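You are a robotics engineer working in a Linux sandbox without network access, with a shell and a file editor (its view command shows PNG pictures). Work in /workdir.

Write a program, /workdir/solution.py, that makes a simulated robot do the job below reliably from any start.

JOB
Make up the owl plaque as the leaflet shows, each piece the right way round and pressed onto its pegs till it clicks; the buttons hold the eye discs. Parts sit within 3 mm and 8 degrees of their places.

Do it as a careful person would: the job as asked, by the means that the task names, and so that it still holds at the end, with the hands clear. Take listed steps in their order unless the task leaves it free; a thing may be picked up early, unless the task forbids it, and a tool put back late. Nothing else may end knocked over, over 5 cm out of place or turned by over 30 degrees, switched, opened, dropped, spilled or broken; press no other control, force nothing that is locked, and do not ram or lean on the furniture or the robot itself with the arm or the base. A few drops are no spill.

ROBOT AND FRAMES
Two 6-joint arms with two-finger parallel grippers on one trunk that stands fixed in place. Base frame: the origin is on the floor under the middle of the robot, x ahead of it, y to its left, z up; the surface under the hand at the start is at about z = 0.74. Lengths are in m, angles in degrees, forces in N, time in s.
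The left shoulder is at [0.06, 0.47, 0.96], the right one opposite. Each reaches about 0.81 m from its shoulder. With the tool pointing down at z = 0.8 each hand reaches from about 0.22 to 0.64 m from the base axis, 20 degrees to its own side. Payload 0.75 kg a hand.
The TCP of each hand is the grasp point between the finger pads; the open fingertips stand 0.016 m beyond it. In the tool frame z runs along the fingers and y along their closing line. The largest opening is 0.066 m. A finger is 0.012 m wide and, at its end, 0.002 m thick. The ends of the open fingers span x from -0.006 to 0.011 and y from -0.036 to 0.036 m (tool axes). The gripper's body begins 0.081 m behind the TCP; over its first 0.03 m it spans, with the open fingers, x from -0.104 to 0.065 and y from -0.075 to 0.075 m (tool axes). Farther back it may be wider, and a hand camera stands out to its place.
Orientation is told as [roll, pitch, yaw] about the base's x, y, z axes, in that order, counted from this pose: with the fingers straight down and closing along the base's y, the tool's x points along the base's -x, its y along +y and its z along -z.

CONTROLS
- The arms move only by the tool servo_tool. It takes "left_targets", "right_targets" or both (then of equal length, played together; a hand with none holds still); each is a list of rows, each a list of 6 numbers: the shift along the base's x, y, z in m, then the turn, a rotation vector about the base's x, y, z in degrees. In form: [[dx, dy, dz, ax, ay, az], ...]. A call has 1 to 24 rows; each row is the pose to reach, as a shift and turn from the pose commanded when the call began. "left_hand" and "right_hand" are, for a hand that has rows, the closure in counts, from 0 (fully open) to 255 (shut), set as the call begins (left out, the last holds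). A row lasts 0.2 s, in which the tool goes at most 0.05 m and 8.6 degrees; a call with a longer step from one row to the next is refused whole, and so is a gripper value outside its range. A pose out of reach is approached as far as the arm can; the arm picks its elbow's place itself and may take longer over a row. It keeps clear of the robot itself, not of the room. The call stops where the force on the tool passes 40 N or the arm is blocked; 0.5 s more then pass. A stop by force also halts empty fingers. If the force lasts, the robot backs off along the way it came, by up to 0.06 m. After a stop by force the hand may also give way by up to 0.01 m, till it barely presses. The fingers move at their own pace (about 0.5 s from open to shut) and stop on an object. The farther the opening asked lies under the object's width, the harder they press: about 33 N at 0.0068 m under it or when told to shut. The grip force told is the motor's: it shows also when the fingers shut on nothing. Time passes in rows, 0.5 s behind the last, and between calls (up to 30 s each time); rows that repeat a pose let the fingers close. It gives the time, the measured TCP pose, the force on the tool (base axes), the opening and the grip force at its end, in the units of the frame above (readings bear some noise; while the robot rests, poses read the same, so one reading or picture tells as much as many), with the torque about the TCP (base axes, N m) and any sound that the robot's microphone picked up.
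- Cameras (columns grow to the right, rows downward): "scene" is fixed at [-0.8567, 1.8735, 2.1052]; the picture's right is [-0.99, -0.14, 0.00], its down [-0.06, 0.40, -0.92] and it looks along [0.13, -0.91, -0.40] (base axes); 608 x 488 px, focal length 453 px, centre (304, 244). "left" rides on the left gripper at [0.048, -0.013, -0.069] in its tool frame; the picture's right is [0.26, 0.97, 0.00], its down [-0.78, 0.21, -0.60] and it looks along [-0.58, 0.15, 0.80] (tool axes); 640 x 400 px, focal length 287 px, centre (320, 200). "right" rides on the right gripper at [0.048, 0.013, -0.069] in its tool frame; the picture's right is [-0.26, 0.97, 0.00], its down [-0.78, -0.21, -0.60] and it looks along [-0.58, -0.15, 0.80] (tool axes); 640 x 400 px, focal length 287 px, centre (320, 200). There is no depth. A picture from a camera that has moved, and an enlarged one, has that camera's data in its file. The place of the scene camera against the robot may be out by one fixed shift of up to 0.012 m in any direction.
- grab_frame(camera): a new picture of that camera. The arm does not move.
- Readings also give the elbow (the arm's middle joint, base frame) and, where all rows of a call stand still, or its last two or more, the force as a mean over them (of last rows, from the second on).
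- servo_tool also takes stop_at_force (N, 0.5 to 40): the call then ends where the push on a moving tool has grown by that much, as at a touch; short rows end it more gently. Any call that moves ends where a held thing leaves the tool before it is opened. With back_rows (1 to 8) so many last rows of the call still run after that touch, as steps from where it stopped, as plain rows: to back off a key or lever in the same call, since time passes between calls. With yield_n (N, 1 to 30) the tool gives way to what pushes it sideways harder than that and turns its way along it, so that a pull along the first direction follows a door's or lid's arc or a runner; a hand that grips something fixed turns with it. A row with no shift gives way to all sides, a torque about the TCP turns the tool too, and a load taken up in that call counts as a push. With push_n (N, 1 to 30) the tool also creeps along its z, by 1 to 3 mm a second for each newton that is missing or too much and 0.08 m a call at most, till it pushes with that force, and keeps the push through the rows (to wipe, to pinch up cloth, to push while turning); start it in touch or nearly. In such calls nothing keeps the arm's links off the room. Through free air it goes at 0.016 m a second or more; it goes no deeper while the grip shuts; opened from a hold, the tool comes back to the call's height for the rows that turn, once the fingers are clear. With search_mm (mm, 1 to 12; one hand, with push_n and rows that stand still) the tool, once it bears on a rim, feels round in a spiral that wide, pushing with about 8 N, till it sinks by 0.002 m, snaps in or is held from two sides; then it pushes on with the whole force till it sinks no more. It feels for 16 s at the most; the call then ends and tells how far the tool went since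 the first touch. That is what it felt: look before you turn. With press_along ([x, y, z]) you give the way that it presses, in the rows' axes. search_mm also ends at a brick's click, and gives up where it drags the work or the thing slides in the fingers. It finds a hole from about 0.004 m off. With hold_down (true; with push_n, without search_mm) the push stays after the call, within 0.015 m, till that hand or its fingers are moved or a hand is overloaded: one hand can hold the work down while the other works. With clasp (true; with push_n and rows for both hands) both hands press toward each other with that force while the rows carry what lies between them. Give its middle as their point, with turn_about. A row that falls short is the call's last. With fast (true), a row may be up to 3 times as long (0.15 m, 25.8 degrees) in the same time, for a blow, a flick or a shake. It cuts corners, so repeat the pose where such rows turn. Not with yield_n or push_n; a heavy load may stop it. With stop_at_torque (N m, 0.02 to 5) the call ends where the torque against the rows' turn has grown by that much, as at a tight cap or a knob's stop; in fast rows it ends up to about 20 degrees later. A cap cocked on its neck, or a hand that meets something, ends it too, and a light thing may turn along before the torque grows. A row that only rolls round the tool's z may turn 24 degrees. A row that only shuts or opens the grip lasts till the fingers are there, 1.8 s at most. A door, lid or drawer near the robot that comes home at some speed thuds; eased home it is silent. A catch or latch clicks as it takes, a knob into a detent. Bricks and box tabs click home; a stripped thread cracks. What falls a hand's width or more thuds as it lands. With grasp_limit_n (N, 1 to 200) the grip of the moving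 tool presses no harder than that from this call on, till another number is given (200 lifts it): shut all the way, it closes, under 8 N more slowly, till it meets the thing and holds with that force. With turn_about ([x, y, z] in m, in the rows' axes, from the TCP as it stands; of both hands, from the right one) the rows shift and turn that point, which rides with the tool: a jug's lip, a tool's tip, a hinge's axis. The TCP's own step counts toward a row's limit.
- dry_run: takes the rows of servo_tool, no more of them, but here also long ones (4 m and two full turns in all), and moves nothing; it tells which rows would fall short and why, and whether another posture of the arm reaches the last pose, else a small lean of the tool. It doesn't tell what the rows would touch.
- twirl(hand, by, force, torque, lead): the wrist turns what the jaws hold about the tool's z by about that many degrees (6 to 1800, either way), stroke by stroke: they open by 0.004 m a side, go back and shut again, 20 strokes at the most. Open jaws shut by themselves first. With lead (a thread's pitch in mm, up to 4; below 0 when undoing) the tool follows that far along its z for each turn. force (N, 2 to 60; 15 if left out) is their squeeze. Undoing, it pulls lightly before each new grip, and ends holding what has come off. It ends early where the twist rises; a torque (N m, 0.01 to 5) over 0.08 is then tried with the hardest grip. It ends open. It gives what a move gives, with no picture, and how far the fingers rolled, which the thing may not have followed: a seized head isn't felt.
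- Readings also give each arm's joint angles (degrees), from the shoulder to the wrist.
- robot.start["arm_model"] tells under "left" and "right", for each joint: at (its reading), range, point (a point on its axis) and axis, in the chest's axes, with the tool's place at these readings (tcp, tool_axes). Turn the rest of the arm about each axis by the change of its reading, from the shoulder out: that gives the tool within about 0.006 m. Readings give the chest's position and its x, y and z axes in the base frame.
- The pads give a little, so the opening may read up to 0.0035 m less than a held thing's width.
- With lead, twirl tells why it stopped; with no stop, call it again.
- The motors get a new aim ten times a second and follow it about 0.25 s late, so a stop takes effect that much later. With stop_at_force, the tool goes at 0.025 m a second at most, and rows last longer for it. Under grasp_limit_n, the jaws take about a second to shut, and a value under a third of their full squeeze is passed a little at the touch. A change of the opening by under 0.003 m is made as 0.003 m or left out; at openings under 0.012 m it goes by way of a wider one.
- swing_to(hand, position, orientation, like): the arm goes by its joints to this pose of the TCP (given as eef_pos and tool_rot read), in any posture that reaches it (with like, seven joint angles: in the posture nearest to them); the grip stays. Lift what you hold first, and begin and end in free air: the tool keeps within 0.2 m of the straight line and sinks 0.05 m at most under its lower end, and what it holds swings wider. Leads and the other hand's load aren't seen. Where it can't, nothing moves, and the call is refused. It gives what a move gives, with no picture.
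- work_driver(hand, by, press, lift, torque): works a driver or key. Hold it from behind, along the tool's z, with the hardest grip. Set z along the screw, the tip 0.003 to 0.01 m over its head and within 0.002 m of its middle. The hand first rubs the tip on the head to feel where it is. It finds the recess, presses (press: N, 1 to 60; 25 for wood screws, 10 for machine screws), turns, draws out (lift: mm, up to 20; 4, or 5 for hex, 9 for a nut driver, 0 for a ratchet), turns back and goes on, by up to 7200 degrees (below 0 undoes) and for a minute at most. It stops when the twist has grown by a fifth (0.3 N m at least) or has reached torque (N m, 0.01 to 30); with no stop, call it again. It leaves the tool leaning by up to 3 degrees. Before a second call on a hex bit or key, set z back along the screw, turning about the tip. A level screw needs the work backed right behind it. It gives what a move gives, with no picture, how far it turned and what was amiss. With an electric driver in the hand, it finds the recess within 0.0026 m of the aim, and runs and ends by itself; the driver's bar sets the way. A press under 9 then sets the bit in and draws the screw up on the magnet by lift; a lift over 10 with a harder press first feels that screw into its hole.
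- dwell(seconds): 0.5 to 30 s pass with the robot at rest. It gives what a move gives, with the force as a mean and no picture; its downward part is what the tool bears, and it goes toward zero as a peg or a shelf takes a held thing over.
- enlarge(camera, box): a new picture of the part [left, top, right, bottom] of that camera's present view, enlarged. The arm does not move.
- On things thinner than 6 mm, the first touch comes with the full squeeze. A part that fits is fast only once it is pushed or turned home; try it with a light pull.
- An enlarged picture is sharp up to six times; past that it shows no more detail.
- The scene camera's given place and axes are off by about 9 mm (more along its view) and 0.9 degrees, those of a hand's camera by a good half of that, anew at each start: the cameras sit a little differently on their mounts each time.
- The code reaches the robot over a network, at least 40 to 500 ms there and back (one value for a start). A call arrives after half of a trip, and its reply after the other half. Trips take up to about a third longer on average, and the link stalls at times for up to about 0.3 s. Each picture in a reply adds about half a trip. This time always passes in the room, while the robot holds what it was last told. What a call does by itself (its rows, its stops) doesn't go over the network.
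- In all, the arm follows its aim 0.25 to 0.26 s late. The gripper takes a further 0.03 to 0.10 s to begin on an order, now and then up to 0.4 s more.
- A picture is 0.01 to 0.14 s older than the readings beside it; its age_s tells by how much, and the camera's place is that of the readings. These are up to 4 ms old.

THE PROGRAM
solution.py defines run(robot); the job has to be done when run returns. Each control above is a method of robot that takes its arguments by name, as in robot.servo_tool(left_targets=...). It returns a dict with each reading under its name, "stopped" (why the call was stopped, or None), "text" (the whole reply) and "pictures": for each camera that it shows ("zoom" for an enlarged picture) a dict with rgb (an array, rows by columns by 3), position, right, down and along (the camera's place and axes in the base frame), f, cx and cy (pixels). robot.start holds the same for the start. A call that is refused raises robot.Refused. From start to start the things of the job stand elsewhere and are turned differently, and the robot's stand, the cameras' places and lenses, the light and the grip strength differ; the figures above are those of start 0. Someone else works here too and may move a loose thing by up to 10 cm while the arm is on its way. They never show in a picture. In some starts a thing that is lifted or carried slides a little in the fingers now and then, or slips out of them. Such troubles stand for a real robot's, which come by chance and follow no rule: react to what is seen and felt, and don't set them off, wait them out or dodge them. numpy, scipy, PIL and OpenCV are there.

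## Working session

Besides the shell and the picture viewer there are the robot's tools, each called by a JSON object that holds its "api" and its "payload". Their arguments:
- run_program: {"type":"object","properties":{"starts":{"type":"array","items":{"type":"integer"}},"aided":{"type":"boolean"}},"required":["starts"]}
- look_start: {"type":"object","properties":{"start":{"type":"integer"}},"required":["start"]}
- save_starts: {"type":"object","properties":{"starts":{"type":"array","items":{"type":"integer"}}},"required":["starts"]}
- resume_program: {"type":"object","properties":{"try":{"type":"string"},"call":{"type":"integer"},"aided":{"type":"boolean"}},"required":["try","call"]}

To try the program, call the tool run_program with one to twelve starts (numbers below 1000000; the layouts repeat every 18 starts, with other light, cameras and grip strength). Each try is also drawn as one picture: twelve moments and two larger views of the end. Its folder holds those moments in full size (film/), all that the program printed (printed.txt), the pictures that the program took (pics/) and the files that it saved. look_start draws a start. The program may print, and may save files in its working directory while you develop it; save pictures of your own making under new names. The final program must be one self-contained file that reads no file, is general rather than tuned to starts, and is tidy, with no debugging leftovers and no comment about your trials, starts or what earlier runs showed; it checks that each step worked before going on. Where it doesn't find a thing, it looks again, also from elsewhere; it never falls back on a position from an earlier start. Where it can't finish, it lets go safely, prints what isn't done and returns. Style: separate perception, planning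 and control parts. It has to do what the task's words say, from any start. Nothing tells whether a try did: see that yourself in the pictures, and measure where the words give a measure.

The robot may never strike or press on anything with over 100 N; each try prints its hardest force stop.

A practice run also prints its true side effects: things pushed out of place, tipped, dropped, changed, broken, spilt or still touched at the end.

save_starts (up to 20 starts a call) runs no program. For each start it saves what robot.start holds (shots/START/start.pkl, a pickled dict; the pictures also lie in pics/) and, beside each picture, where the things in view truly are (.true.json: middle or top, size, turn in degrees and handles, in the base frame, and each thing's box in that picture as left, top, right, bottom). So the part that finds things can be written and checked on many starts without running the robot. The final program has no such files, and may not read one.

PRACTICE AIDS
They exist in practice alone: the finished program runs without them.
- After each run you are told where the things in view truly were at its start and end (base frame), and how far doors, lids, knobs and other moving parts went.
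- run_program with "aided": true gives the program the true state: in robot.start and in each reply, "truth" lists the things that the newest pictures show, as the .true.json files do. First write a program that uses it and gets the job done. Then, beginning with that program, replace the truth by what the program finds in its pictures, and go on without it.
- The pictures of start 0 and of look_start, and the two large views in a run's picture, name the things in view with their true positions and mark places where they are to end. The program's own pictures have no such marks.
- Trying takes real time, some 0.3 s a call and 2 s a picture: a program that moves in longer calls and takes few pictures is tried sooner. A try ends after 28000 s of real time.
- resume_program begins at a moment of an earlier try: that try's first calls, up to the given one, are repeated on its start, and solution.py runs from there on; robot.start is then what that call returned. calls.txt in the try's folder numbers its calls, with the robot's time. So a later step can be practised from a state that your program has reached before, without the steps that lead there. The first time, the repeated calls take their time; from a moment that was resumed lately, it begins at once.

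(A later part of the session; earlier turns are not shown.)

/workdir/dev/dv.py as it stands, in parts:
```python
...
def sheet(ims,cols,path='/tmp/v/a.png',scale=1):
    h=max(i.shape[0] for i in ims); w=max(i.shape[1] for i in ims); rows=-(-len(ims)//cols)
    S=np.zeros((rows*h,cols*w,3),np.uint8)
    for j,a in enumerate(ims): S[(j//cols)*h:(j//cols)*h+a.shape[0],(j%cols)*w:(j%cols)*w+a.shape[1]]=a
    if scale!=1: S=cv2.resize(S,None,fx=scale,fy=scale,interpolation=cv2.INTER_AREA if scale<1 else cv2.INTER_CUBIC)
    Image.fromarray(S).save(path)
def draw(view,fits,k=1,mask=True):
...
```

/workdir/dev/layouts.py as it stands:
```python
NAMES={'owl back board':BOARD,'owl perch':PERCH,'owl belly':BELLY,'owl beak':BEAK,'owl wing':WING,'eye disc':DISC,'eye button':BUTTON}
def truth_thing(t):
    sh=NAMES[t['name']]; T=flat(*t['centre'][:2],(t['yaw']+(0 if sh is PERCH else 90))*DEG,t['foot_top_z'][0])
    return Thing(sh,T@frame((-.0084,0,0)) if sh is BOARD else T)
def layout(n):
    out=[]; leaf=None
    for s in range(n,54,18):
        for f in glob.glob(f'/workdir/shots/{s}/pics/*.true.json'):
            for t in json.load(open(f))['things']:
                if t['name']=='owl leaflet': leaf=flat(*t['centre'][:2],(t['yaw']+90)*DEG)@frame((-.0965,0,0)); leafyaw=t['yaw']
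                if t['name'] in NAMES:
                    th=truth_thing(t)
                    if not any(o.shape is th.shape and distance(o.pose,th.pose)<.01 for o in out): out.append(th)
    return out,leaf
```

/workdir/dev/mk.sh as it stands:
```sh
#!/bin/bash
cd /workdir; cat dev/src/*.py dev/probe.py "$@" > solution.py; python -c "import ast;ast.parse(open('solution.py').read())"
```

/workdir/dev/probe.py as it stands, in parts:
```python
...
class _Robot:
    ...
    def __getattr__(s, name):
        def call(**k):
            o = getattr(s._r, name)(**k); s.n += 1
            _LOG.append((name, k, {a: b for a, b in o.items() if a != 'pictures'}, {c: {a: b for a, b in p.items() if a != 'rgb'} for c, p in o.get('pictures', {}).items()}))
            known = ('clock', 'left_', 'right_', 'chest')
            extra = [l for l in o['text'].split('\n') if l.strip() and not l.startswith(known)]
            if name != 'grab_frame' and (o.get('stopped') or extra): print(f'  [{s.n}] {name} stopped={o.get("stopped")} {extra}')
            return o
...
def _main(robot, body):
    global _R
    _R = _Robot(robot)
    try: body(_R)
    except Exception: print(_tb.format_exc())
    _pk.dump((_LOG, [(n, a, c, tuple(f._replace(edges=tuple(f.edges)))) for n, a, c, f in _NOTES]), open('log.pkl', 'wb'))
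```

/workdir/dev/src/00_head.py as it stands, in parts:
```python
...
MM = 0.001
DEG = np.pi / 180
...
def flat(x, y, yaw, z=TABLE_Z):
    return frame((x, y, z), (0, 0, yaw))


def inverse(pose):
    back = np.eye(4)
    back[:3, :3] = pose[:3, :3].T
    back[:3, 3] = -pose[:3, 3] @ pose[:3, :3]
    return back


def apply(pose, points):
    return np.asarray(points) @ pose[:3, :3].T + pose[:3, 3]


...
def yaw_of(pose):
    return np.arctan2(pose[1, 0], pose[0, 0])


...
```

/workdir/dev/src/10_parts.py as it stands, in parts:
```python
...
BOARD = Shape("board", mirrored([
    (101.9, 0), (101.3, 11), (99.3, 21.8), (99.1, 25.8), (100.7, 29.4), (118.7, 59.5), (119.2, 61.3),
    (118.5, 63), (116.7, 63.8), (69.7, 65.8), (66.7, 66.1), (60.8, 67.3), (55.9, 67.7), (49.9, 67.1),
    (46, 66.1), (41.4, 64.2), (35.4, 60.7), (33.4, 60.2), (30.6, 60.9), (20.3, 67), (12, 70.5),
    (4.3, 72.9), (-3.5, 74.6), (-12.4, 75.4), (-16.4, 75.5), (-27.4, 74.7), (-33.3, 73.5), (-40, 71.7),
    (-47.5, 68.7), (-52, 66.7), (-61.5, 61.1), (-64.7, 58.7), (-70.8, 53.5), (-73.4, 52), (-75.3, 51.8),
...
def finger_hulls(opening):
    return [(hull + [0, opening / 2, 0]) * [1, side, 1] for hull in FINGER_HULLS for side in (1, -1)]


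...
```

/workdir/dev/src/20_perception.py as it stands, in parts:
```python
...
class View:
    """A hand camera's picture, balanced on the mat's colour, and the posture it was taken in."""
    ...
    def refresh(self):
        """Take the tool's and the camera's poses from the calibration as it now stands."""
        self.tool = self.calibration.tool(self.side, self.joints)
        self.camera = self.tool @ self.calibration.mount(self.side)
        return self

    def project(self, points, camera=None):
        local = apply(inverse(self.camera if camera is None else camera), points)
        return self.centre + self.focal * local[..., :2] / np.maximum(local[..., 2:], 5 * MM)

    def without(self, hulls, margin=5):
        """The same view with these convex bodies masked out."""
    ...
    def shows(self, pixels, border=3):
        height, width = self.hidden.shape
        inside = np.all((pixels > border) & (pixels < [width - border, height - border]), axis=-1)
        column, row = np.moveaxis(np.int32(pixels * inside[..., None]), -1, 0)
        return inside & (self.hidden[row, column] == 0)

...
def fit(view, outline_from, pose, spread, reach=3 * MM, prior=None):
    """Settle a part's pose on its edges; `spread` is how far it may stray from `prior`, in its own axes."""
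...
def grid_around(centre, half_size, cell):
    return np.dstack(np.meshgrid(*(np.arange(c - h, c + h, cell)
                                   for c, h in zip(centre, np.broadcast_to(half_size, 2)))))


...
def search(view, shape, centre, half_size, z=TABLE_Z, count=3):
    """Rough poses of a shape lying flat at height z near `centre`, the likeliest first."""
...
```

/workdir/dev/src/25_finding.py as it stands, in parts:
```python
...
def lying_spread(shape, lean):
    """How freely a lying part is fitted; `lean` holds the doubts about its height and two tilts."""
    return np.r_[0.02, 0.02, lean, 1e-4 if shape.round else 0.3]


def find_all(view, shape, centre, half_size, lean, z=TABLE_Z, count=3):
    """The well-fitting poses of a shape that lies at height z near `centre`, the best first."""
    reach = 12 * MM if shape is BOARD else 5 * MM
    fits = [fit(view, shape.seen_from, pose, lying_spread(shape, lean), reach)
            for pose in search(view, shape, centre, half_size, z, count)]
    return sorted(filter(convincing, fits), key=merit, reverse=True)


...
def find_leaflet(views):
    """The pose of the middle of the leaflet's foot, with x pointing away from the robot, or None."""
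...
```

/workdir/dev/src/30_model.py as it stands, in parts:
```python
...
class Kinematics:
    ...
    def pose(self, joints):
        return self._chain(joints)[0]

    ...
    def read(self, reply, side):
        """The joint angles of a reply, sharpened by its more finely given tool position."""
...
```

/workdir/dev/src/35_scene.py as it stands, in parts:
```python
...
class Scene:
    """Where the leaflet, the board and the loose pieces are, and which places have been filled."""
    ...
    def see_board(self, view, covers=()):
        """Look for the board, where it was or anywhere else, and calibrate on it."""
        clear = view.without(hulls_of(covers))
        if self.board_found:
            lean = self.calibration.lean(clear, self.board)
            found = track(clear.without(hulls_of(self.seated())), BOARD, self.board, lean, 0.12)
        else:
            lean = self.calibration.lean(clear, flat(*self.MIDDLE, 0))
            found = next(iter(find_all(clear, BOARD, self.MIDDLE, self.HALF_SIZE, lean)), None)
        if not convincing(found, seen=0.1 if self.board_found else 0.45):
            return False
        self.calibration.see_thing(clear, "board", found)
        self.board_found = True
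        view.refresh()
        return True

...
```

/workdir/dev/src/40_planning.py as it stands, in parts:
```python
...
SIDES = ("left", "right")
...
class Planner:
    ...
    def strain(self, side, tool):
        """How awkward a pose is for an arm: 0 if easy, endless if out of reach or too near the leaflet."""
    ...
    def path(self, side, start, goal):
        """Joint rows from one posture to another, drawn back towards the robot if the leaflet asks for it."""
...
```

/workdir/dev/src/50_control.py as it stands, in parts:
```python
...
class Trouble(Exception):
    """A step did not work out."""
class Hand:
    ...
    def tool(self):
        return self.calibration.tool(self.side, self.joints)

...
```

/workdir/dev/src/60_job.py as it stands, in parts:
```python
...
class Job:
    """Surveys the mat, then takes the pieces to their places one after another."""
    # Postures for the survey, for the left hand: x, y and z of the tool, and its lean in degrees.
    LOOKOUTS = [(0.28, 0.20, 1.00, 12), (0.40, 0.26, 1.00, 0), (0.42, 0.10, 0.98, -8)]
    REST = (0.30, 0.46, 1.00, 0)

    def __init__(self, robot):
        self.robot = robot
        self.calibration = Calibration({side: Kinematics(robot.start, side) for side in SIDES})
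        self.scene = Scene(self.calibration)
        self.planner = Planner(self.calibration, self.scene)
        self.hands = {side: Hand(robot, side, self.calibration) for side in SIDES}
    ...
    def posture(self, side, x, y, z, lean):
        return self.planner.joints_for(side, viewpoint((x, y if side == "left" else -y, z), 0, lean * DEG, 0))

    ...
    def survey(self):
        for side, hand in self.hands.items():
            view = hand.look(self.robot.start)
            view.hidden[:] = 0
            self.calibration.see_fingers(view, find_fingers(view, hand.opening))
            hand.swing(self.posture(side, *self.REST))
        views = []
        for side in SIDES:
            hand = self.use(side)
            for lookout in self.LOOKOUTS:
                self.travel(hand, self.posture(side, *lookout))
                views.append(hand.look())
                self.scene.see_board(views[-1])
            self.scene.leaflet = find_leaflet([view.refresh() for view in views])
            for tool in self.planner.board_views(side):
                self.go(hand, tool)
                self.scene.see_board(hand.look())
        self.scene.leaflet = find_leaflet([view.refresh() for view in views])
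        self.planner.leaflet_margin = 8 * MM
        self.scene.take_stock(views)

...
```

{"api": "run_program", "payload": {"starts": [3], "aided": true}}

```text
start 3: the program ran to its end; ended at 84 s after 37 calls; force stops 0; side effects: none; picture: runs/010_start3/film.png
truly, at the start (base frame, m): owl back board middle [0.38, 0.012, 0.753], turned -90.0 degrees; eye disc middle [0.347, 0.258, 0.745], turned -118.0 degrees; eye disc middle [0.292, -0.271, 0.745], turned 53.0 degrees; owl perch middle [0.375, -0.178, 0.745], turned 29.0 degrees; owl belly middle [0.377, 0.163, 0.745], turned -141.0 degrees; owl beak middle [0.505, 0.134, 0.745], turned -177.0 degrees; owl wing middle [0.456, 0.287, 0.745], turned 118.0 degrees; owl wing middle [0.504, -0.301, 0.745], turned 28.0 degrees; eye button middle [0.538, -0.136, 0.745], turned -1.0 degrees; eye button middle [0.531, -0.032, 0.745], turned -179.0 degrees
truly, at the end (base frame, m): owl back board middle [0.38, 0.012, 0.753], turned -90.0 degrees; eye disc middle [0.347, 0.258, 0.745], turned -118.0 degrees; eye disc middle [0.292, -0.271, 0.745], turned 53.0 degrees; owl perch middle [0.375, -0.178, 0.745], turned 29.0 degrees; owl belly middle [0.377, 0.163, 0.745], turned -141.0 degrees; owl wing middle [0.456, 0.287, 0.745], turned 118.0 degrees; bead box middle [0.238, 0.535, 0.749], turned -82.0 degrees; ribbon reel middle [0.388, 0.585, 0.749], turned -110.0 degrees; pink mailer right inner wall middle [0.266, 0.626, 0.741], turned to 0.0 degrees (shut 90.0, open 0.0); pink mailer right wall top middle [0.266, 0.66, 0.741], turned to 0.0 degrees (shut 90.0, open 0.0); pink mailer right outer wall middle [0.266, 0.695, 0.741], turned to -0.0 degrees (shut 90.0, open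 0.0); pink mailer right front ear middle [0.176, 0.704, 0.741], turned to -0.0 degrees (shut 90.0, open 0.0)
truly, parts that move: pink mailer right inner wall turns from 90 (shut) to 0 (open) degrees: 0 at the start, 0 to 0 on the way, 0 at the end; pink mailer right wall top turns from 90 (shut) to 0 (open) degrees: 0 at the start, 0 to 0 on the way, 0 at the end; pink mailer right outer wall turns from 90 (shut) to 0 (open) degrees: -0 at the start, -0 to -0 on the way, -0 at the end; pink mailer right front ear turns from 90 (shut) to 0 (open) degrees: -0 at the start, -0 to -0 on the way, -0 at the end
out of reach, approached as far as the arm can: row 1 (row 1: the arm would meet the robot's body; short by 0.004 m and 4.0 degrees)", "right joints allow a turn about the tool's z of: [0.0, 0.0]"]
[31] go left [  -3.63   32.45    8.37   -1.19    1.74 -139.24] droop [-0.18  0.52 -0.28 -0.16  0.17 -0.2 ]
[32] board False (0.0000 0.0000 0.7400 yaw 0.0 tilt 0.0)  tipz 94.3
  [33] servo_tool stopped=None ["right hand out of reach, approached as far as the arm can: row 1 (row 1: the arm would meet the robot's body; short by 0.008 m and 7.0 degrees)", "right joints allow a turn about the tool's z of: [0.0, 0.0]"]
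[33] go left [ -8.84   8.7  -31.54 -17.79 -22.21 118.88] droop [-0.18  0.69 -0.36 -0.16  0.32 -0.2 ]
[34] board False (0.0000 0.0000 0.7400 yaw 0.0 tilt 0.0)  tipz 94.3
[34] stock [('beak', '(0.5150 0.1470 0.7400 yaw -81.6 tilt 0.0)'), ('eye disc', '(0.3387 0.2742 0.7400 yaw 0.0 tilt 0.0)'), ('wing', '(0.5166 -0.2903 0.7400 yaw 115.9 tilt 0.0)'), ('eye disc', '(0.3061 -0.2604 0.7400 yaw 0.0 tilt 0.0)'), ('wing', '(0.4519 0.2965 0.7400 yaw -146.4 tilt 0.0)'), ('belly', '(0.3754 0.1823 0.7400 yaw -44.7 tilt 0.0)'), ('eye button', '(0.6124 -0.1268 0.7400 yaw -0.0 tilt 0.0)'), ('eye button', '(0.5928 -0.0632 0.7400 yaw 0.8 tilt 0.0)'), ('perch', '(0.3935 -0.1698 0.7400 yaw -153.0 tilt 0.0)')] leaflet None
left [ 0.    0.    0.    0.    0.    0.    0.    0.    0.    0.    0.    0.   -0.33 -3.44 -2.09 -0.18 -0.09 -0.04]
right [ 0.    0.    0.    0.    0.    0.    0.    0.    0.    0.    0.    0.    3.29 -0.69 -2.26 -0.2   0.02  0.68]
MOVE perch right cost 0.0338620391474955 tilt 0.0 Pinch(x=0.0, y=0.0, yaw=0.0, width=0.016)
  [35] servo_tool stopped=None ["right hand out of reach, approached as far as the arm can: row 1 (row 1: the arm would meet the robot's body; short by 0.01 m and 4.0 degrees)", "right joints allow a turn about the tool's z of: [0.0, 0.0]"]
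[35] go left [ 403.1  -153.62  -41.4    -8.05  -12.12  126.82] droop [-0.18  0.76 -0.4   0.06  0.38  0.04]
  [36] servo_tool stopped=None ["right joints allow a turn about the tool's z of: [0.0, 0.0]"]
[36] grip 0.03 -> 0.0299 0.1
[37] piece perch None  tipz 94.9
Traceback (most recent call last):
  File "solution.py", line 1229, in _main
    try: body(_R)
         ~~~~^^^^
  File "solution.py", line 1238, in _body
    hand, held = job.pick(move, piece)
                 ~~~~~~~~^^^^^^^^^^^^^
  File "solution.py", line 1154, in pick
    raise Trouble("piece not seen")
<run_path>.Trouble: piece not seen
```

```bash
cd /workdir; cut -c1-260 runs/010_start3/printed.txt | head -50; ls runs/010_start3/pics | head -30
```

```text
  [3] servo_tool stopped=None ["left joints allow a turn about the tool's z of: [220.0, -130.0]"]
[4] board False (0.0000 0.0000 0.7400 yaw 0.0 tilt 0.0)  tipz 238.2
  [5] servo_tool stopped=None ["left joints allow a turn about the tool's z of: [200.0, -140.0]"]
[6] board False (0.0000 0.0000 0.7400 yaw 0.0 tilt 0.0)  tipz 241.6
  [7] servo_tool stopped=None ["left joints allow a turn about the tool's z of: [220.0, -120.0]"]
[8] board False (0.0000 0.0000 0.7400 yaw 0.0 tilt 0.0)  tipz 222.6
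  [9] servo_tool stopped=None ["left joints allow a turn about the tool's z of: [230.0, -110.0]"]
[9] go left [ 2.91  2.41 -0.69  0.48  0.38 -0.01] droop [-0.32 -1.4   0.03  0.07 -0.02 -0.15]
[10] board False (0.0000 0.0000 0.7400 yaw 0.0 tilt 0.0)  tipz 143.4
  [11] servo_tool stopped=None ["left joints allow a turn about the tool's z of: [100.0, -240.0]"]
  [12] servo_tool stopped=None ["left joints allow a turn about the tool's z of: [0.0, 0.0]"]
[12] go left [  3.07   2.72 -11.31   1.57  -0.25   0.03] droop [-0.64 -0.1  -0.04  0.18  0.16 -0.51]
[13] board False (0.0000 0.0000 0.7400 yaw 0.0 tilt 0.0)  tipz 94.1
  [14] servo_tool stopped=None ["left hand out of reach, approached as far as the arm can: row 1 (row 1: the arm would meet the robot's body; short by 0.003 m and 4.0 degrees)", "left joints allow a turn about the tool's z of: [0.0, 0.0]"]
[14] go left [ -4.32 -32.44   8.37   1.11   1.88 140.1 ] droop [-0.18 -0.1  -0.04  0.18  0.16 -0.2 ]
[15] board False (0.0000 0.0000 0.7400 yaw 0.0 tilt 0.0)  tipz 94.1
  [16] servo_tool stopped=None ["left hand out of reach, approached as far as the arm can: row 1 (row 1: the arm would meet the robot's body; short by 0.005 m and 7.0 degrees)", "left joints allow a turn about the tool's z of: [0.0, 0.0]"]
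[16] go left [  -9.54   -8.7   -31.56   17.71  -22.26 -118.07] droop [-0.18 -0.1  -0.04  0.18  0.16 -0.2 ]
[17] board False (0.0000 0.0000 0.7400 yaw 0.0 tilt 0.0)  tipz 94.1
  [18] servo_tool stopped=None ["left joints allow a turn about the tool's z of: [90.0, -250.0]"]
  [19] servo_tool stopped=None ["left joints allow a turn about the tool's z of: [170.0, -170.0]"]
  [20] servo_tool stopped=None ["right joints allow a turn about the tool's z of: [130.0, -220.0]"]
[21] board False (0.0000 0.0000 0.7400 yaw 0.0 tilt 0.0)  tipz 237.8
  [22] servo_tool stopped=None ["right joints allow a turn about the tool's z of: [140.0, -200.0]"]
[23] board False (0.0000 0.0000 0.7400 yaw 0.0 tilt 0.0)  tipz 240.8
  [24] servo_tool stopped=None ["right joints allow a turn about the tool's z of: [120.0, -220.0]"]
[25] board False (0.0000 0.0000 0.7400 yaw 0.0 tilt 0.0)  tipz 223.0
  [26] servo_tool stopped=None ["right joints allow a turn about the tool's z of: [110.0, -230.0]"]
[26] go left [ 2.81 -1.02 -2.91 -0.47 -0.3   0.02] droop [-0.15 -1.09 -0.21 -0.31 -0.08  0.25]
[27] board False (0.0000 0.0000 0.7400 yaw 0.0 tilt 0.0)  tipz 146.0
  [28] servo_tool stopped=None ["right joints allow a turn about the tool's z of: [240.0, -100.0]"]
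  [29] servo_tool stopped=None ["right joints allow a turn about the tool's z of: [0.0, 0.0]"]
[29] go left [  3.68  -2.7  -11.32  -1.38  -0.36   1.  ] droop [-0.56  0.1  -0.07 -0.16 -0.22 -1.15]
[30] board False (0.0000 0.0000 0.7400 yaw 0.0 tilt 0.0)  tipz 94.2
  [31] servo_tool stopped=None ["right hand out of reach, approached as far as the arm can: row 1 (row 1: the arm would meet the robot's body; short by 0.004 m and 4.0 degrees)", "right joints allow a turn about the tool's z of: [0.0, 0.0]"]
[31] go left [  -3.63   32.45    8.37   -1.19    1.74 -139.24] droop [-0.18  0.52 -0.28 -0.16  0.17 -0.2 ]
[32] board False (0.0000 0.0000 0.7400 yaw 0.0 tilt 0.0)  tipz 94.3
  [33] servo_tool stopped=None ["right hand out of reach, approached as far as the arm can: row 1 (row 1: the arm would meet the robot's body; short by 0.008 m and 7.0 degrees)", "right joints allow a turn about the tool's z of: [0.0, 0.0]"]
[33] go left [ -8.84   8.7  -31.54 -17.79 -22.21 118.88] droop [-0.18  0.69 -0.36 -0.16  0.32 -0.2 ]
[34] board False (0.0000 0.0000 0.7400 yaw 0.0 tilt 0.0)  tipz 94.3
[34] stock [('beak', '(0.5150 0.1470 0.7400 yaw -81.6 tilt 0.0)'), ('eye disc', '(0.3387 0.2742 0.7400 yaw 0.0 tilt 0.0)'), ('wing', '(0.5166 -0.2903 0.7400 yaw 115.9 tilt 0.0)'), ('eye disc', '(0.3061 -0.2604 0.7400 yaw 0.0 tilt 0.0)'), ('wing', '(0.4519 0.29
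left [ 0.    0.    0.    0.    0.    0.    0.    0.    0.    0.    0.    0.   -0.33 -3.44 -2.09 -0.18 -0.09 -0.04]
right [ 0.    0.    0.    0.    0.    0.    0.    0.    0.    0.    0.    0.    3.29 -0.69 -2.26 -0.2   0.02  0.68]
MOVE perch right cost 0.0338620391474955 tilt 0.0 Pinch(x=0.0, y=0.0, yaw=0.0, width=0.016)
  [35] servo_tool stopped=None ["right hand out of reach, approached as far as the arm can: row 1 (row 1: the arm would meet the robot's body; short by 0.01 m and 4.0 degrees)", "right joints allow a turn about the tool's z of: [0.0, 0.0]"]
[35] go left [ 403.1  -153.62  -41.4    -8.05  -12.12  126.82] droop [-0.18  0.76 -0.4   0.06  0.38  0.04]
  [36] servo_tool stopped=None ["right joints allow a turn about the tool's z of: [0.0, 0.0]"]
[36] grip 0.03 -> 0.0299 0.1
[37] piece perch None  tipz 94.9
Traceback (most recent call last):
000_left.json
000_left.png
000_right.json
000_right.png
000_scene.json
000_scene.png
005_left.json
005_left.png
007_left.json
007_left.png
010_left.json
010_left.png
012_left.json
012_left.png
016_left.json
016_left.png
018_left.json
018_left.png
021_left.json
021_left.png
026_right.json
026_right.png
029_right.json
029_right.png
031_right.json
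031_right.png
034_right.json
034_right.png
038_right.json
038_right.png
```

```bash
cd /workdir; cat > dev/rp.py <<'E'
exec(open('/workdir/dev/dv.py').read())
def load(run):
    d=glob.glob(f'/workdir/runs/{run:03d}_*')[0]; log,notes=pickle.load(open(d+'/log.pkl','rb'))
    files=sorted(f for f in glob.glob(d+'/pics/*.png') if not os.path.basename(f).startswith('000_'))
    k=0; out=[]
    for name,args,rep,pics in log:
        rep=dict(rep); rep['pictures']={}
        for c,p in pics.items():
            rep['pictures'][c]=dict(p,file=files[k]); k+=1
        out.append((name,args,rep))
    return d,out,notes
def rgbof(p): return dict(p,rgb=np.array(Image.open(p['file']).convert('RGB')))
class Replay:
    Refused=RuntimeError
    def __init__(s,run,start=None):
        s.d,s.log,s.notes=load(run); s.n=0
        s.start=pickle.load(open(s.d+'/start.pkl','rb')) if os.path.exists(s.d+'/start.pkl') else pickle.load(open(f'/workdir/shots/{s.d.split("start")[-1]}/start.pkl','rb'))
    def __getattr__(s,name):
        def call(**k):
            n,a,r=s.log[s.n]; assert n==name,(s.n,n,name); s.n+=1
            return dict(r,pictures={c:rgbof(p) for c,p in r['pictures'].items()})
        return call
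E
sed -i "s|    _R = _Robot(robot)|    _R = _Robot(robot); _pk.dump(robot.start, open('start.pkl', 'wb'))|; s|known = ('clock', 'left_', 'right_', 'chest')|known = ('clock', 'left_', 'right_', 'chest', 'left joints allow', 'right joints allow')|" dev/probe.py
cat > /tmp/t2.py <<'E'
exec(open('dev/rp.py').read())
R=Replay(10); job=Job(R); views=[]
old=Scene.see_board
def sb(s,v,c=()):
    views.append(v); return old(s,v,c)
Scene.see_board=sb
try: job.survey()
except Exception as e: print(repr(e))
ims=[]
for v in views[:3]+views[7:10]:
    lean=job.calibration.lean(v,flat(.44,0,0)); ps=search(v,BOARD,Scene.MIDDLE,Scene.HALF_SIZE)
    fs=[fit(v,BOARD.seen_from,p,lying_spread(BOARD,lean),12*MM) for p in ps]
    print(lean/[MM,DEG,DEG],[(round(f.seen,2),round(f.agreement,2),f.pose[:3,3],yaw_of(f.pose)/DEG) for f in fs])
    ims.append(draw(v,fs[:1]))
sheet(ims,2)
E
python /tmp/t2.py
```

```text
[45.6   5.48  5.44] [(0.44, np.float64(0.97), array([0.38, 0.03, 0.74]), np.float64(4.999200963397595)), (0.92, np.float64(0.24), array([0.22, 0.52, 0.72]), np.float64(5.136284648170965)), (0.74, np.float64(0.15), array([0.36, 0.07, 0.75]), np.float64(69.60432466022955))]
[43.92  5.03  5.84] [(0.35, np.float64(0.97), array([0.39, 0.01, 0.74]), np.float64(5.433676220624373)), (0.8, np.float64(0.15), array([0.39, 0.48, 0.75]), np.float64(-1.041918364976859)), (0.91, np.float64(0.16), array([0.45, 0.51, 0.76]), np.float64(92.68000512543487))]
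[39.36  5.6   5.36] [(0.36, np.float64(0.99), array([0.38, 0.01, 0.74]), np.float64(5.435745564016944)), (0.73, np.float64(0.2), array([0.58, 0.54, 0.72]), np.float64(75.94752001199765)), (0.62, np.float64(0.22), array([0.53, 0.47, 0.75]), np.float64(-170.77431746675109))]
[45.54  5.48  5.44] [(0.42, np.float64(0.24), array([0.38, 0.01, 0.71]), np.float64(-68.5651298005542)), (0.35, np.float64(0.96), array([0.4 , 0.02, 0.75]), np.float64(-2.4076322475592766)), (0.56, np.float64(0.17), array([ 0.36, -0.04,  0.77]), np.float64(89.43904307030516))]
[43.88  5.04  5.83] [(0.26, np.float64(1.0), array([0.4 , 0.02, 0.74]), np.float64(-2.151696585312088)), (0.35, np.float64(0.26), array([0.44, 0.05, 0.73]), np.float64(-80.24262378859422))]
[39.37  5.59  5.37] [(0.34, np.float64(1.0), array([0.39, 0.03, 0.74]), np.float64(-2.060481317828989)), (0.54, np.float64(0.2), array([0.54, 0.03, 0.76]), np.float64(-174.83515946720206)), (0.39, np.float64(0.2), array([0.43, 0.06, 0.74]), np.float64(-80.70445882856053))]
```

View /tmp/v/a.png

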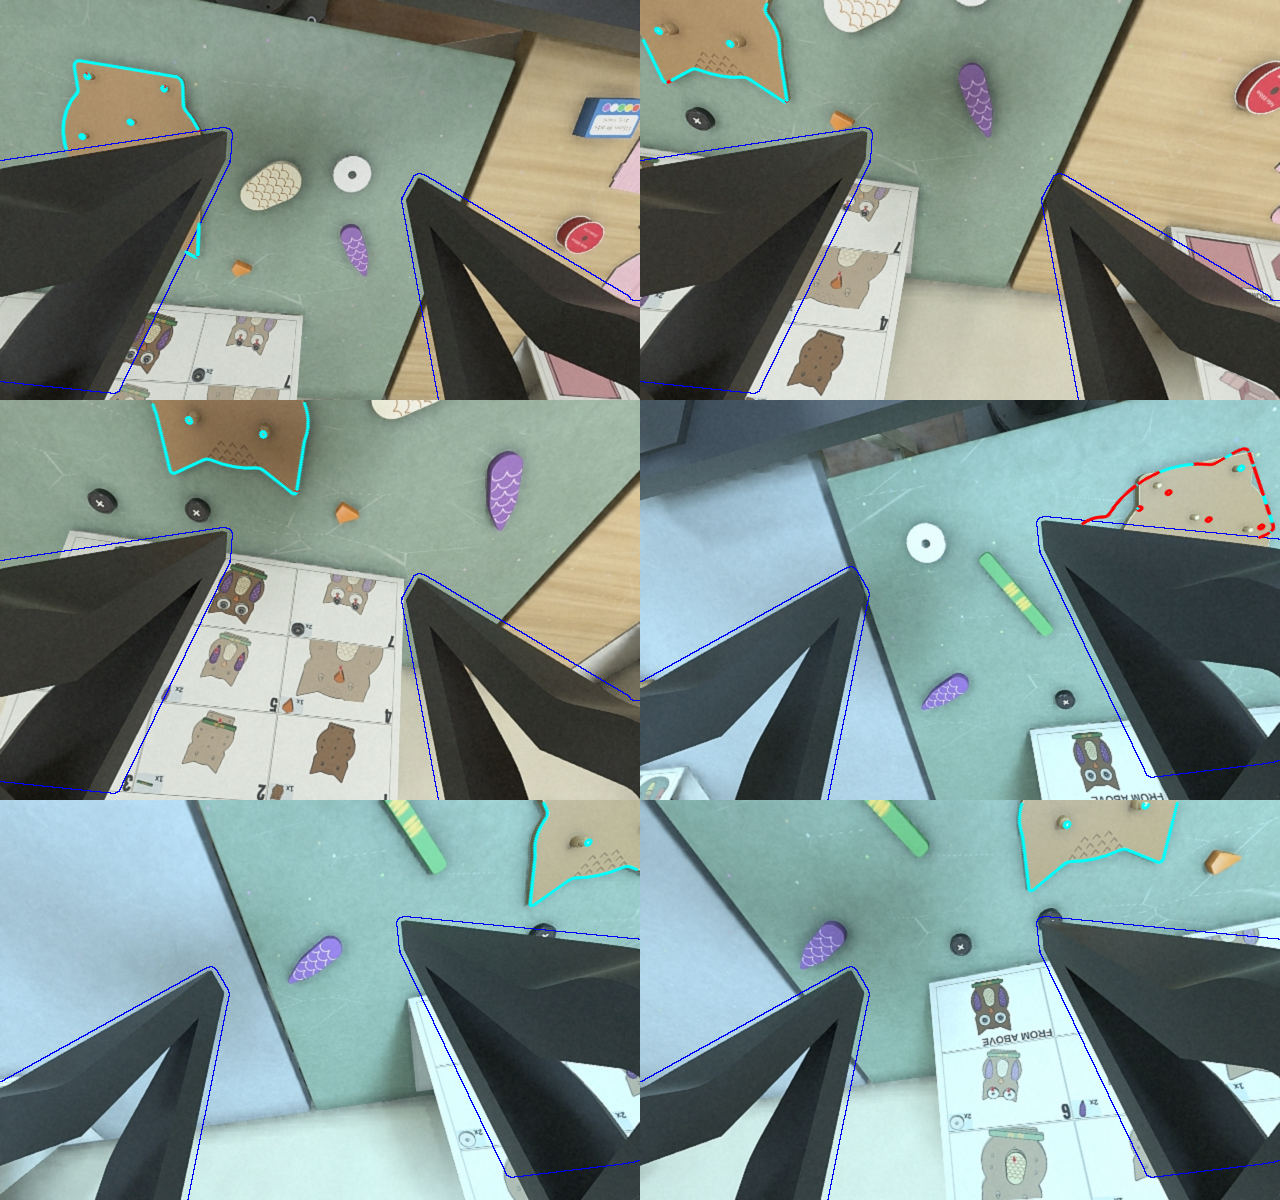

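```bash
cd /workdir; cat > /tmp/t3.py <<'E'
exec(open('dev/rp.py').read())
exec(open('dev/layouts.py').read())
st=pickle.load(open('shots/3/start.pkl','rb'))
class Fake: start=st
job=Job(Fake()); cal=job.calibration
def view(side,l,opening):
    q=job.posture(side,*l)
    if q is None or job.planner.strain(side,cal.tool(side,q))>2: return None
    v=View(st['pictures'][side],side,q,cal,np.float32([140,152,130]))
    return v.without([apply(v.tool,h) for h in finger_hulls(opening)],3)
grid=grid_around((.44,0),(.26,.52),.004); P=np.dstack([grid,np.full(grid.shape[:2],.745)])
lay=[layout(n) for n in range(18)]
def cover(v):
    px=v.project(P); d=apply(inverse(v.camera),P)[...,2]
    return v.shows(px,10)*np.clip(287/d/1000,0,1.5)
ims=[]
for op in (.066,0):
  for L in ([(0.28,0.20,1.00,12),(0.40,0.26,1.00,0),(0.42,0.10,0.98,-8)],[(0.33,0.05,1.02,10),(0.30,0.28,1.00,10),(0.45,0.28,.98,0),(0.45,0.04,0.98,0)]):
    tot=0; bs=[]
    for side in SIDES:
        for l in L:
            v=view(side,l,op)
            if v is None: print('no',l); continue
            tot=tot+(cover(v)>.6)*1
            bs.append([v.shows(v.project(apply(t.pose,BOARD.rim.points))).mean() for th,_ in lay for t in th if t.shape is BOARD])
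    print(op,np.round(np.max(bs,0),2))
    im=cv2.applyColorMap(np.uint8(np.clip(tot*60,0,255)),cv2.COLORMAP_JET)[...,::-1].copy()
    for th,_ in lay:
        for t in th: cv2.circle(im,(int((t.pose[0,3]-.18)/.004),int((t.pose[1,3]+.52)/.004)),1,(255,255,255) if t.shape is not BOARD else (0,0,0),-1)
    ims.append(im)
sheet(ims,4,scale=2.4)
E
python /tmp/t3.py
```

```text
0.066 [0.35 0.83 0.46 0.41 0.58 0.42 0.8  0.68 0.57 0.39 0.73 0.4  0.72 0.7  0.57 0.72 0.7  0.5 ]
no (0.45, 0.04, 0.98, 0)
no (0.45, 0.04, 0.98, 0)
0.066 [0.61 0.89 0.67 0.86 1.   0.74 1.   1.   0.9  0.67 1.   0.86 1.   1.   1.   0.74 1.   0.85]
0 [0.69 0.63 0.74 0.74 0.56 0.61 0.77 0.55 0.58 0.71 0.53 0.63 0.54 0.48 0.53 0.6  0.6  0.75]
no (0.45, 0.04, 0.98, 0)
no (0.45, 0.04, 0.98, 0)
0 [0.62 0.78 0.66 0.63 0.75 0.67 0.65 0.7  0.55 0.62 0.7  0.63 0.72 0.75 0.74 0.69 0.75 0.67]
```

View /tmp/v/a.png

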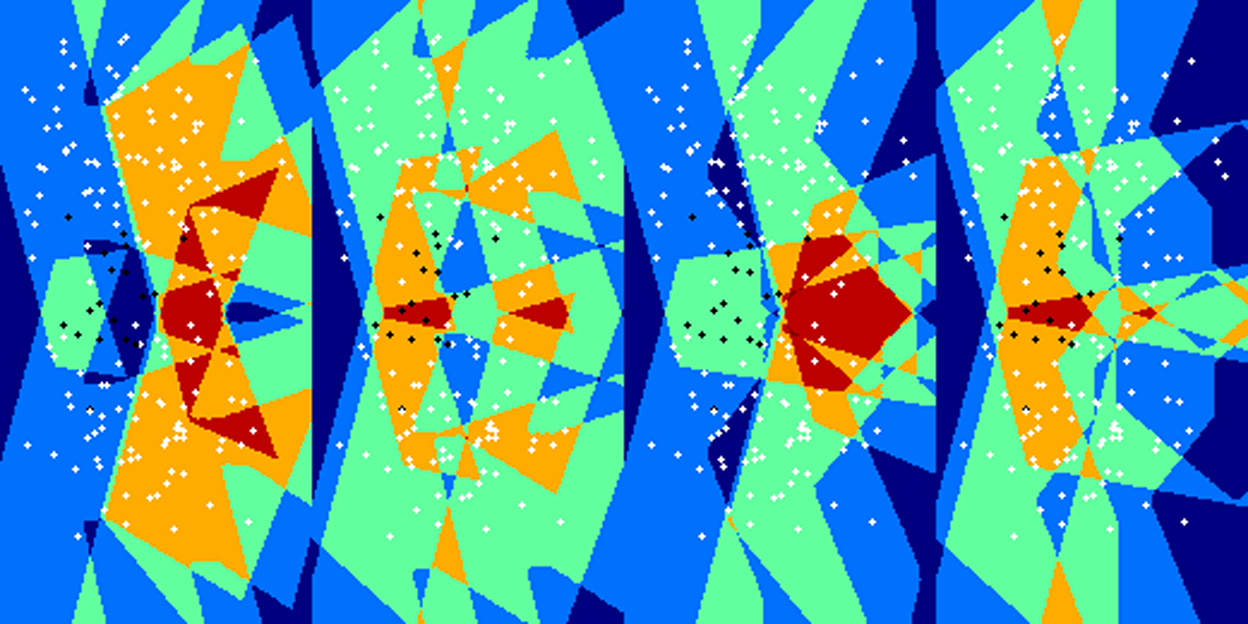

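```bash
cd /workdir; python - <<'E'
p='/workdir/dev/src/60_job.py'; s=open(p).read()
s=s.replace("[(0.28, 0.20, 1.00, 12), (0.40, 0.26, 1.00, 0), (0.42, 0.10, 0.98, -8)]","[(0.30, 0.28, 1.00, 10), (0.45, 0.28, 0.98, 0), (0.33, 0.05, 1.02, 10)]")
s=s.replace('''            self.scene.leaflet = find_leaflet([view.refresh() for view in views])
            for tool''','''            self.scene.leaflet = find_leaflet([view.refresh() for view in views])
            if not self.scene.board_found:
                raise Trouble("the board was not found")
            for tool''')
open(p,'w').write(s)
p='/workdir/dev/src/35_scene.py'; s=open(p).read()
s=s.replace("seen=0.1 if self.board_found else 0.45","seen=0.1 if self.board_found else 0.35")
open(p,'w').write(s)
p='/workdir/dev/src/25_finding.py'; s=open(p).read()
s=s.replace("count=3):","count=4):")
open(p,'w').write(s)
E
dev/mk.sh dev/x1.py
```

```text
(no output)
```

{"api": "run_program", "payload": {"starts": [3], "aided": true}}

```text
start 3: the program ran to its end; ended at 151 s after 103 calls; force stops 0; side effects: none; picture: runs/011_start3/film.png
truly, at the start (base frame, m): owl back board middle [0.38, 0.012, 0.753], turned -90.0 degrees; eye disc middle [0.347, 0.258, 0.745], turned -118.0 degrees; eye disc middle [0.292, -0.271, 0.745], turned 53.0 degrees; owl perch middle [0.375, -0.178, 0.745], turned 29.0 degrees; owl belly middle [0.377, 0.163, 0.745], turned -141.0 degrees; owl beak middle [0.505, 0.134, 0.745], turned -177.0 degrees; owl wing middle [0.456, 0.287, 0.745], turned 118.0 degrees; owl wing middle [0.504, -0.301, 0.745], turned 28.0 degrees; eye button middle [0.538, -0.136, 0.745], turned -1.0 degrees; eye button middle [0.531, -0.032, 0.745], turned -179.0 degrees
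truly, at the end (base frame, m): owl back board middle [0.382, 0.015, 0.753], turned -91.0 degrees; eye disc middle [0.347, 0.258, 0.745], turned -118.0 degrees; owl perch middle [0.284, 0.016, 0.756], turned 89.0 degrees; owl belly middle [0.346, 0.006, 0.76], turned -87.0 degrees; owl beak middle [0.505, 0.134, 0.745], turned -177.0 degrees; owl wing middle [0.456, 0.287, 0.745], turned 118.0 degrees; owl wing middle [0.504, -0.301, 0.745], turned 28.0 degrees; eye button middle [0.538, -0.136, 0.745], turned -1.0 degrees; eye button middle [0.531, -0.032, 0.745], turned -179.0 degrees; owl leaflet middle [0.682, 0.02, 0.873], turned -90.0 degrees; brass reel pin middle [0.433, -0.779, 0.777], turned 90.0 degrees; large cotton reel middle [0.353, -0.795, 0.761], turned 90.0 degrees; large cotton reel middle [0.268, -0.8, 0.761], turned 90.0 degrees; brass reel pin middle [0.433, -0.813, 0.777], turned 90.0 degrees
truly, parts that move: pink mailer right inner wall turns from 90 (shut) to 0 (open) degrees: 0 at the start, 0 to 0 on the way, 0 at the end; pink mailer right wall top turns from 90 (shut) to 0 (open) degrees: 0 at the start, 0 to 0 on the way, 0 at the end; pink mailer right outer wall turns from 90 (shut) to 0 (open) degrees: -0 at the start, -0 to -0 on the way, -0 at the end; pink mailer right front ear turns from 90 (shut) to 0 (open) degrees: -0 at the start, -0 to -0 on the way, -0 at the end
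7261147 0.9075633323094205
MOVE belly left cost 0.07602521249912558 tilt 0.0 Pinch(x=0.0, y=0.0, yaw=0.0, width=0.047)
[80] go left [ 2.05 -2.15  9.72 -0.14 -0.69 -0.19] droop [-0.09 -1.08 -0.41 -0.12  0.28  0.13]
[81] grip 0.061 -> 0.0609 0.0
[82] piece belly (0.3786 0.1592 0.7400 yaw -52.0 tilt 0.0) seen 1.00 agr 0.97 tipz 44.1
[86] steer left [ 0.64 -0.75 -0.1  -0.21 -0.26 -0.09] droop [-0.11 -1.24 -0.32  0.04 -0.08 -0.13]
[87] piece belly (0.3782 0.1594 0.7400 yaw -52.0 tilt 0.0) seen 1.00 agr 0.97 tipz 18.2
[88] steer left [-0.42 -0.27 -0.13 -0.08  0.08  0.18] droop [-0.11 -1.24 -0.29  0.13 -0.11 -0.13]
[89] piece belly (0.3777 0.1597 0.7400 yaw -51.9 tilt 0.0) seen 1.00 agr 0.94 tipz 9.2
[94] steer left [-0.44  0.54 -0.15  0.16  0.12  0.24] droop [-0.11 -1.1  -0.29 -0.17 -0.01  0.38]
[95] piece belly (0.3771 0.1600 0.7400 yaw -51.9 tilt 0.0) seen 1.00 agr 0.93 tipz 2.4
[96] grip 0 -> 0.0449 32.7
[97] held [ 1.11  1.17 -0.27  1.07 -0.63  0.02]
[98] steer left [ 0.25 -0.38  0.35 -0.26 -0.25  0.08] droop [-0.11 -1.25 -0.15 -0.17 -0.39  0.36]
[99] go left [ 0.56 -0.57  2.54  0.04 -0.23 -0.01] droop [-0.06 -1.36 -0.41 -0.39 -0.1   0.49]
[100] held [ 0.08 -0.02  0.12 -0.51  0.41 -0.01]
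[100] board True (0.3718 0.0118 0.7400 yaw -1.7 tilt 0.0) seen 0.45 agr 0.97 tipz 49.5
  [103] servo_tool stopped=stopped in row 1 (left hand): the held thing left the tool; the commanded pose is now the measured one ['stopped in row 1 (left hand): the held thing left the tool; the commanded pose is now the measured one']
Traceback (most recent call last):
  File "solution.py", line 1231, in _main
    try: body(_R)
         ~~~~^^^^
  File "solution.py", line 1241, in _body
    held = job.line_up(hand, place, move.turn, held)
  File "solution.py", line 1179, in line_up
    self.steer(hand, goal(place.peg_height + height), 2 * MM if height > 3 * MM else 0.7 * MM)
    ~~~~~~~~~~^^^^^^^^^^^^^^^^^^^^^^^^^^^^^^^^^^^^^^^^^^^^^^^^^^^^^^^^^^^^^^^^^^^^^^^^^^^^^^^^
  File "solution.py", line 1215, in new
    r = old(*a, **k); after(r, *a, **k); return r
  File "solution.py", line 1117, in steer
    hand.follow(self.planner.line(hand.side, hand.joints, tool))
    ~~~~~~~~~~~^^^^^^^^^^^^^^^^^^^^^^^^^^^^^^^^^^^^^^^^^^^^^^^^^
  File "solution.py", line 1051, in follow
    raise Trouble(f"the {self.side} arm was stopped: {reply['stopped']}")
<run_path>.Trouble: the left arm was stopped: stopped in row 1 (left hand): the held thing left the tool; the commanded pose is now the measured one
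```

```bash
cd /workdir; cut -c1-330 runs/011_start3/printed.txt | head -90
```

```text
[4] board False (0.0000 0.0000 0.7400 yaw 0.0 tilt 0.0)  tipz 239.9
[6] board False (0.0000 0.0000 0.7400 yaw 0.0 tilt 0.0)  tipz 220.4
[8] board True (0.3829 0.0145 0.7400 yaw 5.1 tilt 0.0) seen 0.93 agr 0.98 tipz 258.2
[9] go left [-1.43 -0.5  -0.69  0.09 -0.01 -0.38] droop [-0.03 -1.06 -0.83 -0.14  0.22  0.03]
[10] board True (0.3774 0.0135 0.7400 yaw -0.2 tilt 0.0) seen 0.69 agr 0.99 tipz 144.8
[12] go left [-0.74  0.97  0.94 -0.16  0.04 -0.06] droop [-0.08 -1.39 -0.37  0.02  0.01 -0.16]
[13] board True (0.3769 0.0121 0.7400 yaw -0.2 tilt 0.0) seen 0.57 agr 0.97 tipz 82.6
[15] go left [ 0.25 -0.9  -1.39  0.   -0.24 -0.05] droop [ 0.   -1.17 -0.55 -0.16 -0.13 -0.08]
[16] board True (0.3767 0.0124 0.7400 yaw -0.2 tilt 0.0) seen 0.64 agr 0.98 tipz 103.8
[17] go left [-1.64  0.82 -0.39  0.08  0.3   0.4 ] droop [ 0.05 -1.26 -0.35 -0.05  0.01  0.23]
[18] board True (0.3764 0.0121 0.7400 yaw -0.3 tilt 0.0) seen 0.55 agr 0.98 tipz 61.6
[22] board False (0.3764 0.0121 0.7400 yaw -0.3 tilt 0.0)  tipz 238.2
[24] board False (0.3764 0.0121 0.7400 yaw -0.3 tilt 0.0)  tipz 221.4
[26] board True (0.3704 0.0080 0.7400 yaw -1.1 tilt 0.0) seen 0.74 agr 0.97 tipz 267.9
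[27] go left [ 0.84  0.86  1.11 -0.13 -0.05  0.32] droop [-0.15 -0.73 -1.49  0.    0.51 -0.18]
[28] board True (0.3694 0.0073 0.7400 yaw -1.3 tilt 0.0) seen 0.65 agr 0.99 tipz 142.6
[30] go left [-2.6  -2.21  0.94 -0.15 -0.01 -0.01] droop [-0.04 -1.34 -0.54 -0.1   0.27 -0.03]
[31] board True (0.3706 0.0082 0.7400 yaw -1.3 tilt 0.0) seen 0.55 agr 0.98 tipz 82.6
[33] go left [-1.22  1.9  -1.25  0.53 -0.03  0.09] droop [ 0.07 -1.48 -0.04  0.14 -0.49 -0.04]
[34] board True (0.3710 0.0085 0.7400 yaw -1.3 tilt 0.0) seen 0.62 agr 0.99 tipz 105.0
[35] go left [ 1.35 -0.78  0.67 -0.29  0.01 -0.52] droop [-0.01 -1.35 -0.44 -0.02  0.06  0.35]
[36] board True (0.3714 0.0088 0.7400 yaw -1.3 tilt 0.0) seen 0.56 agr 0.99 tipz 60.7
[36] stock [('eye disc', '(0.2851 -0.2743 0.7400 yaw -0.0 tilt 0.0)'), ('beak', '(0.5050 0.1323 0.7400 yaw -88.2 tilt 0.0)'), ('eye disc', '(0.3494 0.2554 0.7400 yaw 0.0 tilt 0.0)'), ('belly', '(0.3795 0.1590 0.7400 yaw -51.8 tilt 0.0)'), ('wing', '(0.4969 -0.3090 0.7400 yaw 117.2 tilt 0.0)'), ('eye button', '(0.5343 -0.1422 0.7
left [ 0.63  0.17  0.03 -0.42 -1.18 -5.9  -0.04  0.    0.01  0.02 -0.03  0.04 -0.37 -3.58 -2.11 -0.25 -0.07 -0.05]
right [-1.79 -0.01 -0.11  1.8   3.77 -2.88 -0.02  0.01 -0.04 -0.   -0.05  0.    3.62 -0.75 -2.19 -0.23 -0.1   0.7 ]
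MOVE perch right cost 0.03988176970544552 tilt 0.0 Pinch(x=0.0, y=0.0, yaw=0.0, width=0.016)
[37] go left [-5.07 -1.04 -2.62 -0.55  0.48  0.61] droop [ 0.34 -1.32  0.09 -0.11  0.16  0.21]
[38] grip 0.03 -> 0.0299 0.1
[39] piece perch (0.3716 -0.1814 0.7400 yaw -151.8 tilt 0.0) seen 0.87 agr 0.76 tipz 54.7
[42] steer left [ 0.48 -0.85 -0.59 -0.26  0.09  0.02] droop [-0.05 -1.15 -0.21  0.01  0.01  0.05]
[43] piece perch (0.3715 -0.1814 0.7400 yaw -151.8 tilt 0.0) seen 0.89 agr 0.73 tipz 18.9
[44] steer left [-0.64  0.58 -0.71 -0.01  0.35  0.34] droop [-0.05 -0.97 -0.85  0.21  0.26 -0.29]
[45] piece perch (0.3711 -0.1814 0.7400 yaw -151.8 tilt 0.0) seen 0.89 agr 0.71 tipz 9.0
[51] steer left [ 0.66  0.8  -0.41  0.03 -0.21  0.04] droop [ 0.08 -0.99 -0.4   0.02 -0.04  0.13]
[52] piece perch (0.3711 -0.1815 0.7400 yaw -151.8 tilt 0.0) seen 0.90 agr 0.74 tipz 2.3
[53] grip 0 -> 0.015 33.0
[54] held [-0.83  0.08  0.16  0.22 -0.16 -0.35]
[55] steer left [ 0.94 -0.68  0.01  0.16 -0.41  0.14] droop [ 0.08 -1.15 -0.11 -0.18 -0.54 -0.04]
[56] go left [ 2.19  0.38  2.9   0.28  0.16 -0.49] droop [-0.19 -1.27 -0.42  0.08 -0.28  0.03]
[57] held [-0.09  0.02 -0.05 -0.33  0.01  0.02]
[57] board True (0.3712 0.0087 0.7400 yaw -1.4 tilt 0.0) seen 0.22 agr 0.93 tipz 48.8
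[61] steer left [ 0.6   0.61 -0.45  0.21 -0.34  0.21] droop [ 0.05 -1.17 -0.37 -0.01 -0.06 -0.04]
[62] held [ 0.05  0.03 -0.06  0.24 -0.12  0.03]
[62] board True (0.3713 0.0088 0.7400 yaw -1.4 tilt 0.0) seen 0.16 agr 0.82 tipz 33.7
[63] steer left [-0.07  0.27  1.43  0.07  0.04 -0.06] droop [ 0.04 -1.25 -0.39  0.03  0.05 -0.02]
[64] held [ 0.    0.01 -0.01  0.02  0.    0.01]
[64] board True (0.3713 0.0088 0.7400 yaw -1.4 tilt 0.0) seen 0.13 agr 0.78 tipz 22.1
[70] steer left [ 0.33  0.73 -0.15  0.47 -0.04  0.11] droop [-0.04 -1.14 -0.43  0.15 -0.19 -0.09]
[71] held [-0.02 -0.03  0.02 -0.18  0.05 -0.03]
[71] board True (0.3713 0.0088 0.7400 yaw -1.4 tilt 0.0) seen 0.13 agr 0.80 tipz 19.7
[71] lined up piece vs seat [-0.17 -0.37  9.23 -0.08  0.36 -0.07] F None w 0.015
clock: 118.3
left_eef_pos: [0.2916, 0.4586, 1.0074]
left_tool_rot: [-0.3, 0.2, 5.7]
left_contact_force: [-0.5, -0.5, 0.3]
left_mean force: [0.32, 0.11, -0.11]
left_torque: [0.02, -0.02, -0.02]
left_gripper_width: 0.066
left_gripper_force: 0.1
left_joint angles: [2.5, -23.2, 0.0, 123.1, 0.4, 80.2, 8.2]
left_elbow: [-0.0029, 0.473, 1.2591]
right_eef_pos: [0.2764, 0.0331, 0.7665]
right_tool_rot: [-3.1, -2.6, 88.4]
right_contact_force: [-4.6, -11.2, 16.6]
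right_mean force: [-3.66, -9.08, 12.02]
right_torque: [-0.23, 0.01, 0.03]
right_gripper_width: 0.015
right_gripper_force: 33.2
right_joint angles: [67.4, 50.5, 0.0, 67.1, -2.3, 58.9, -19.8]
right_elbow: [0.1629, -0.221, 1.105]
right joints allow a turn about the tool's z of: [190.0, -150.0]
chest position: [-0.0001, -0.0001, 0.96]
chest axes: [[1.0, 0.0, 0.0002], [0.0, 1.0, 0.0001], [-0.0002, -0.0001, 1.0]]
[72] pushed piece vs seat [ 3.88 -1.17 -0.33 -0.46 -0.5  -0.31] F [-4.6, -11.2, 16.6] w 0.015
[73] held [-0.03 -0.01  0.08 -0.05  0.32 -0.04]
[73] board True (0.3723 0.0114 0.7400 yaw -1.6 tilt 0.0) seen 0.13 agr 0.78 tipz 10.0
[73] seen piece vs seat [ 4.52 -2.01 -0.31 -0.41 -0.27 -0.37] F None w 0.015
[74] grip 0.024 -> 0.0245 1.4
[74] opened piece vs seat [ 3.33 -0.91 -3.64 -0.41  0.02 -0.46] F [-2.7, -6.9, 10.6] w 0.0245
[75] steer left [ 1.45  1.06  7.66  0.13 -0.28  0.04] droop [-0.04 -1.61 -0.77 -0.11  0.58 -0.09]
[76] board True (0.3724 0.0116 0.7400 yaw -1.8 tilt 0.0) seen 0.23 agr 0.82 tipz 43.9
result [ 0.52 -0.88 -0.36  0.41 -0.17 -0.11] 0.9044585987261147 0.9075633323094205
MOVE belly left cost 0.07602521249912558 tilt 0.0 Pinch(x=0.0, y=0.0, yaw=0.0, width=0.047)
[80] go left [ 2.05 -2.15  9.72 -0.14 -0.69 -0.19] droop [-0.09 -1.08 -0.41 -0.12  0.28  0.13]
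[81] grip 0.061 -> 0.0609 0.0
[82] piece belly (0.3786 0.1592 0.7400 yaw -52.0 tilt 0.0) seen 1.00 agr 0.97 tipz 44.1
[86] steer left [ 0.64 -0.75 -0.1  -0.21 -0.26 -0.09] droop [-0.11 -1.24 -0.32  0.04 -0.08 -0.13]
[87] piece belly (0.3782 0.1594 0.7400 yaw -52.0 tilt 0.0) seen 1.00 agr 0.97 tipz 18.2
[88] steer left [-0.42 -0.27 -0.13 -0.08  0.08  0.18] droop [-0.11 -1.24 -0.29  0.13 -0.11 -0.13]
[89] piece belly (0.3777 0.1597 0.7400 yaw -51.9 tilt 0.0) seen 1.00 agr 0.94 tipz 9.2
```

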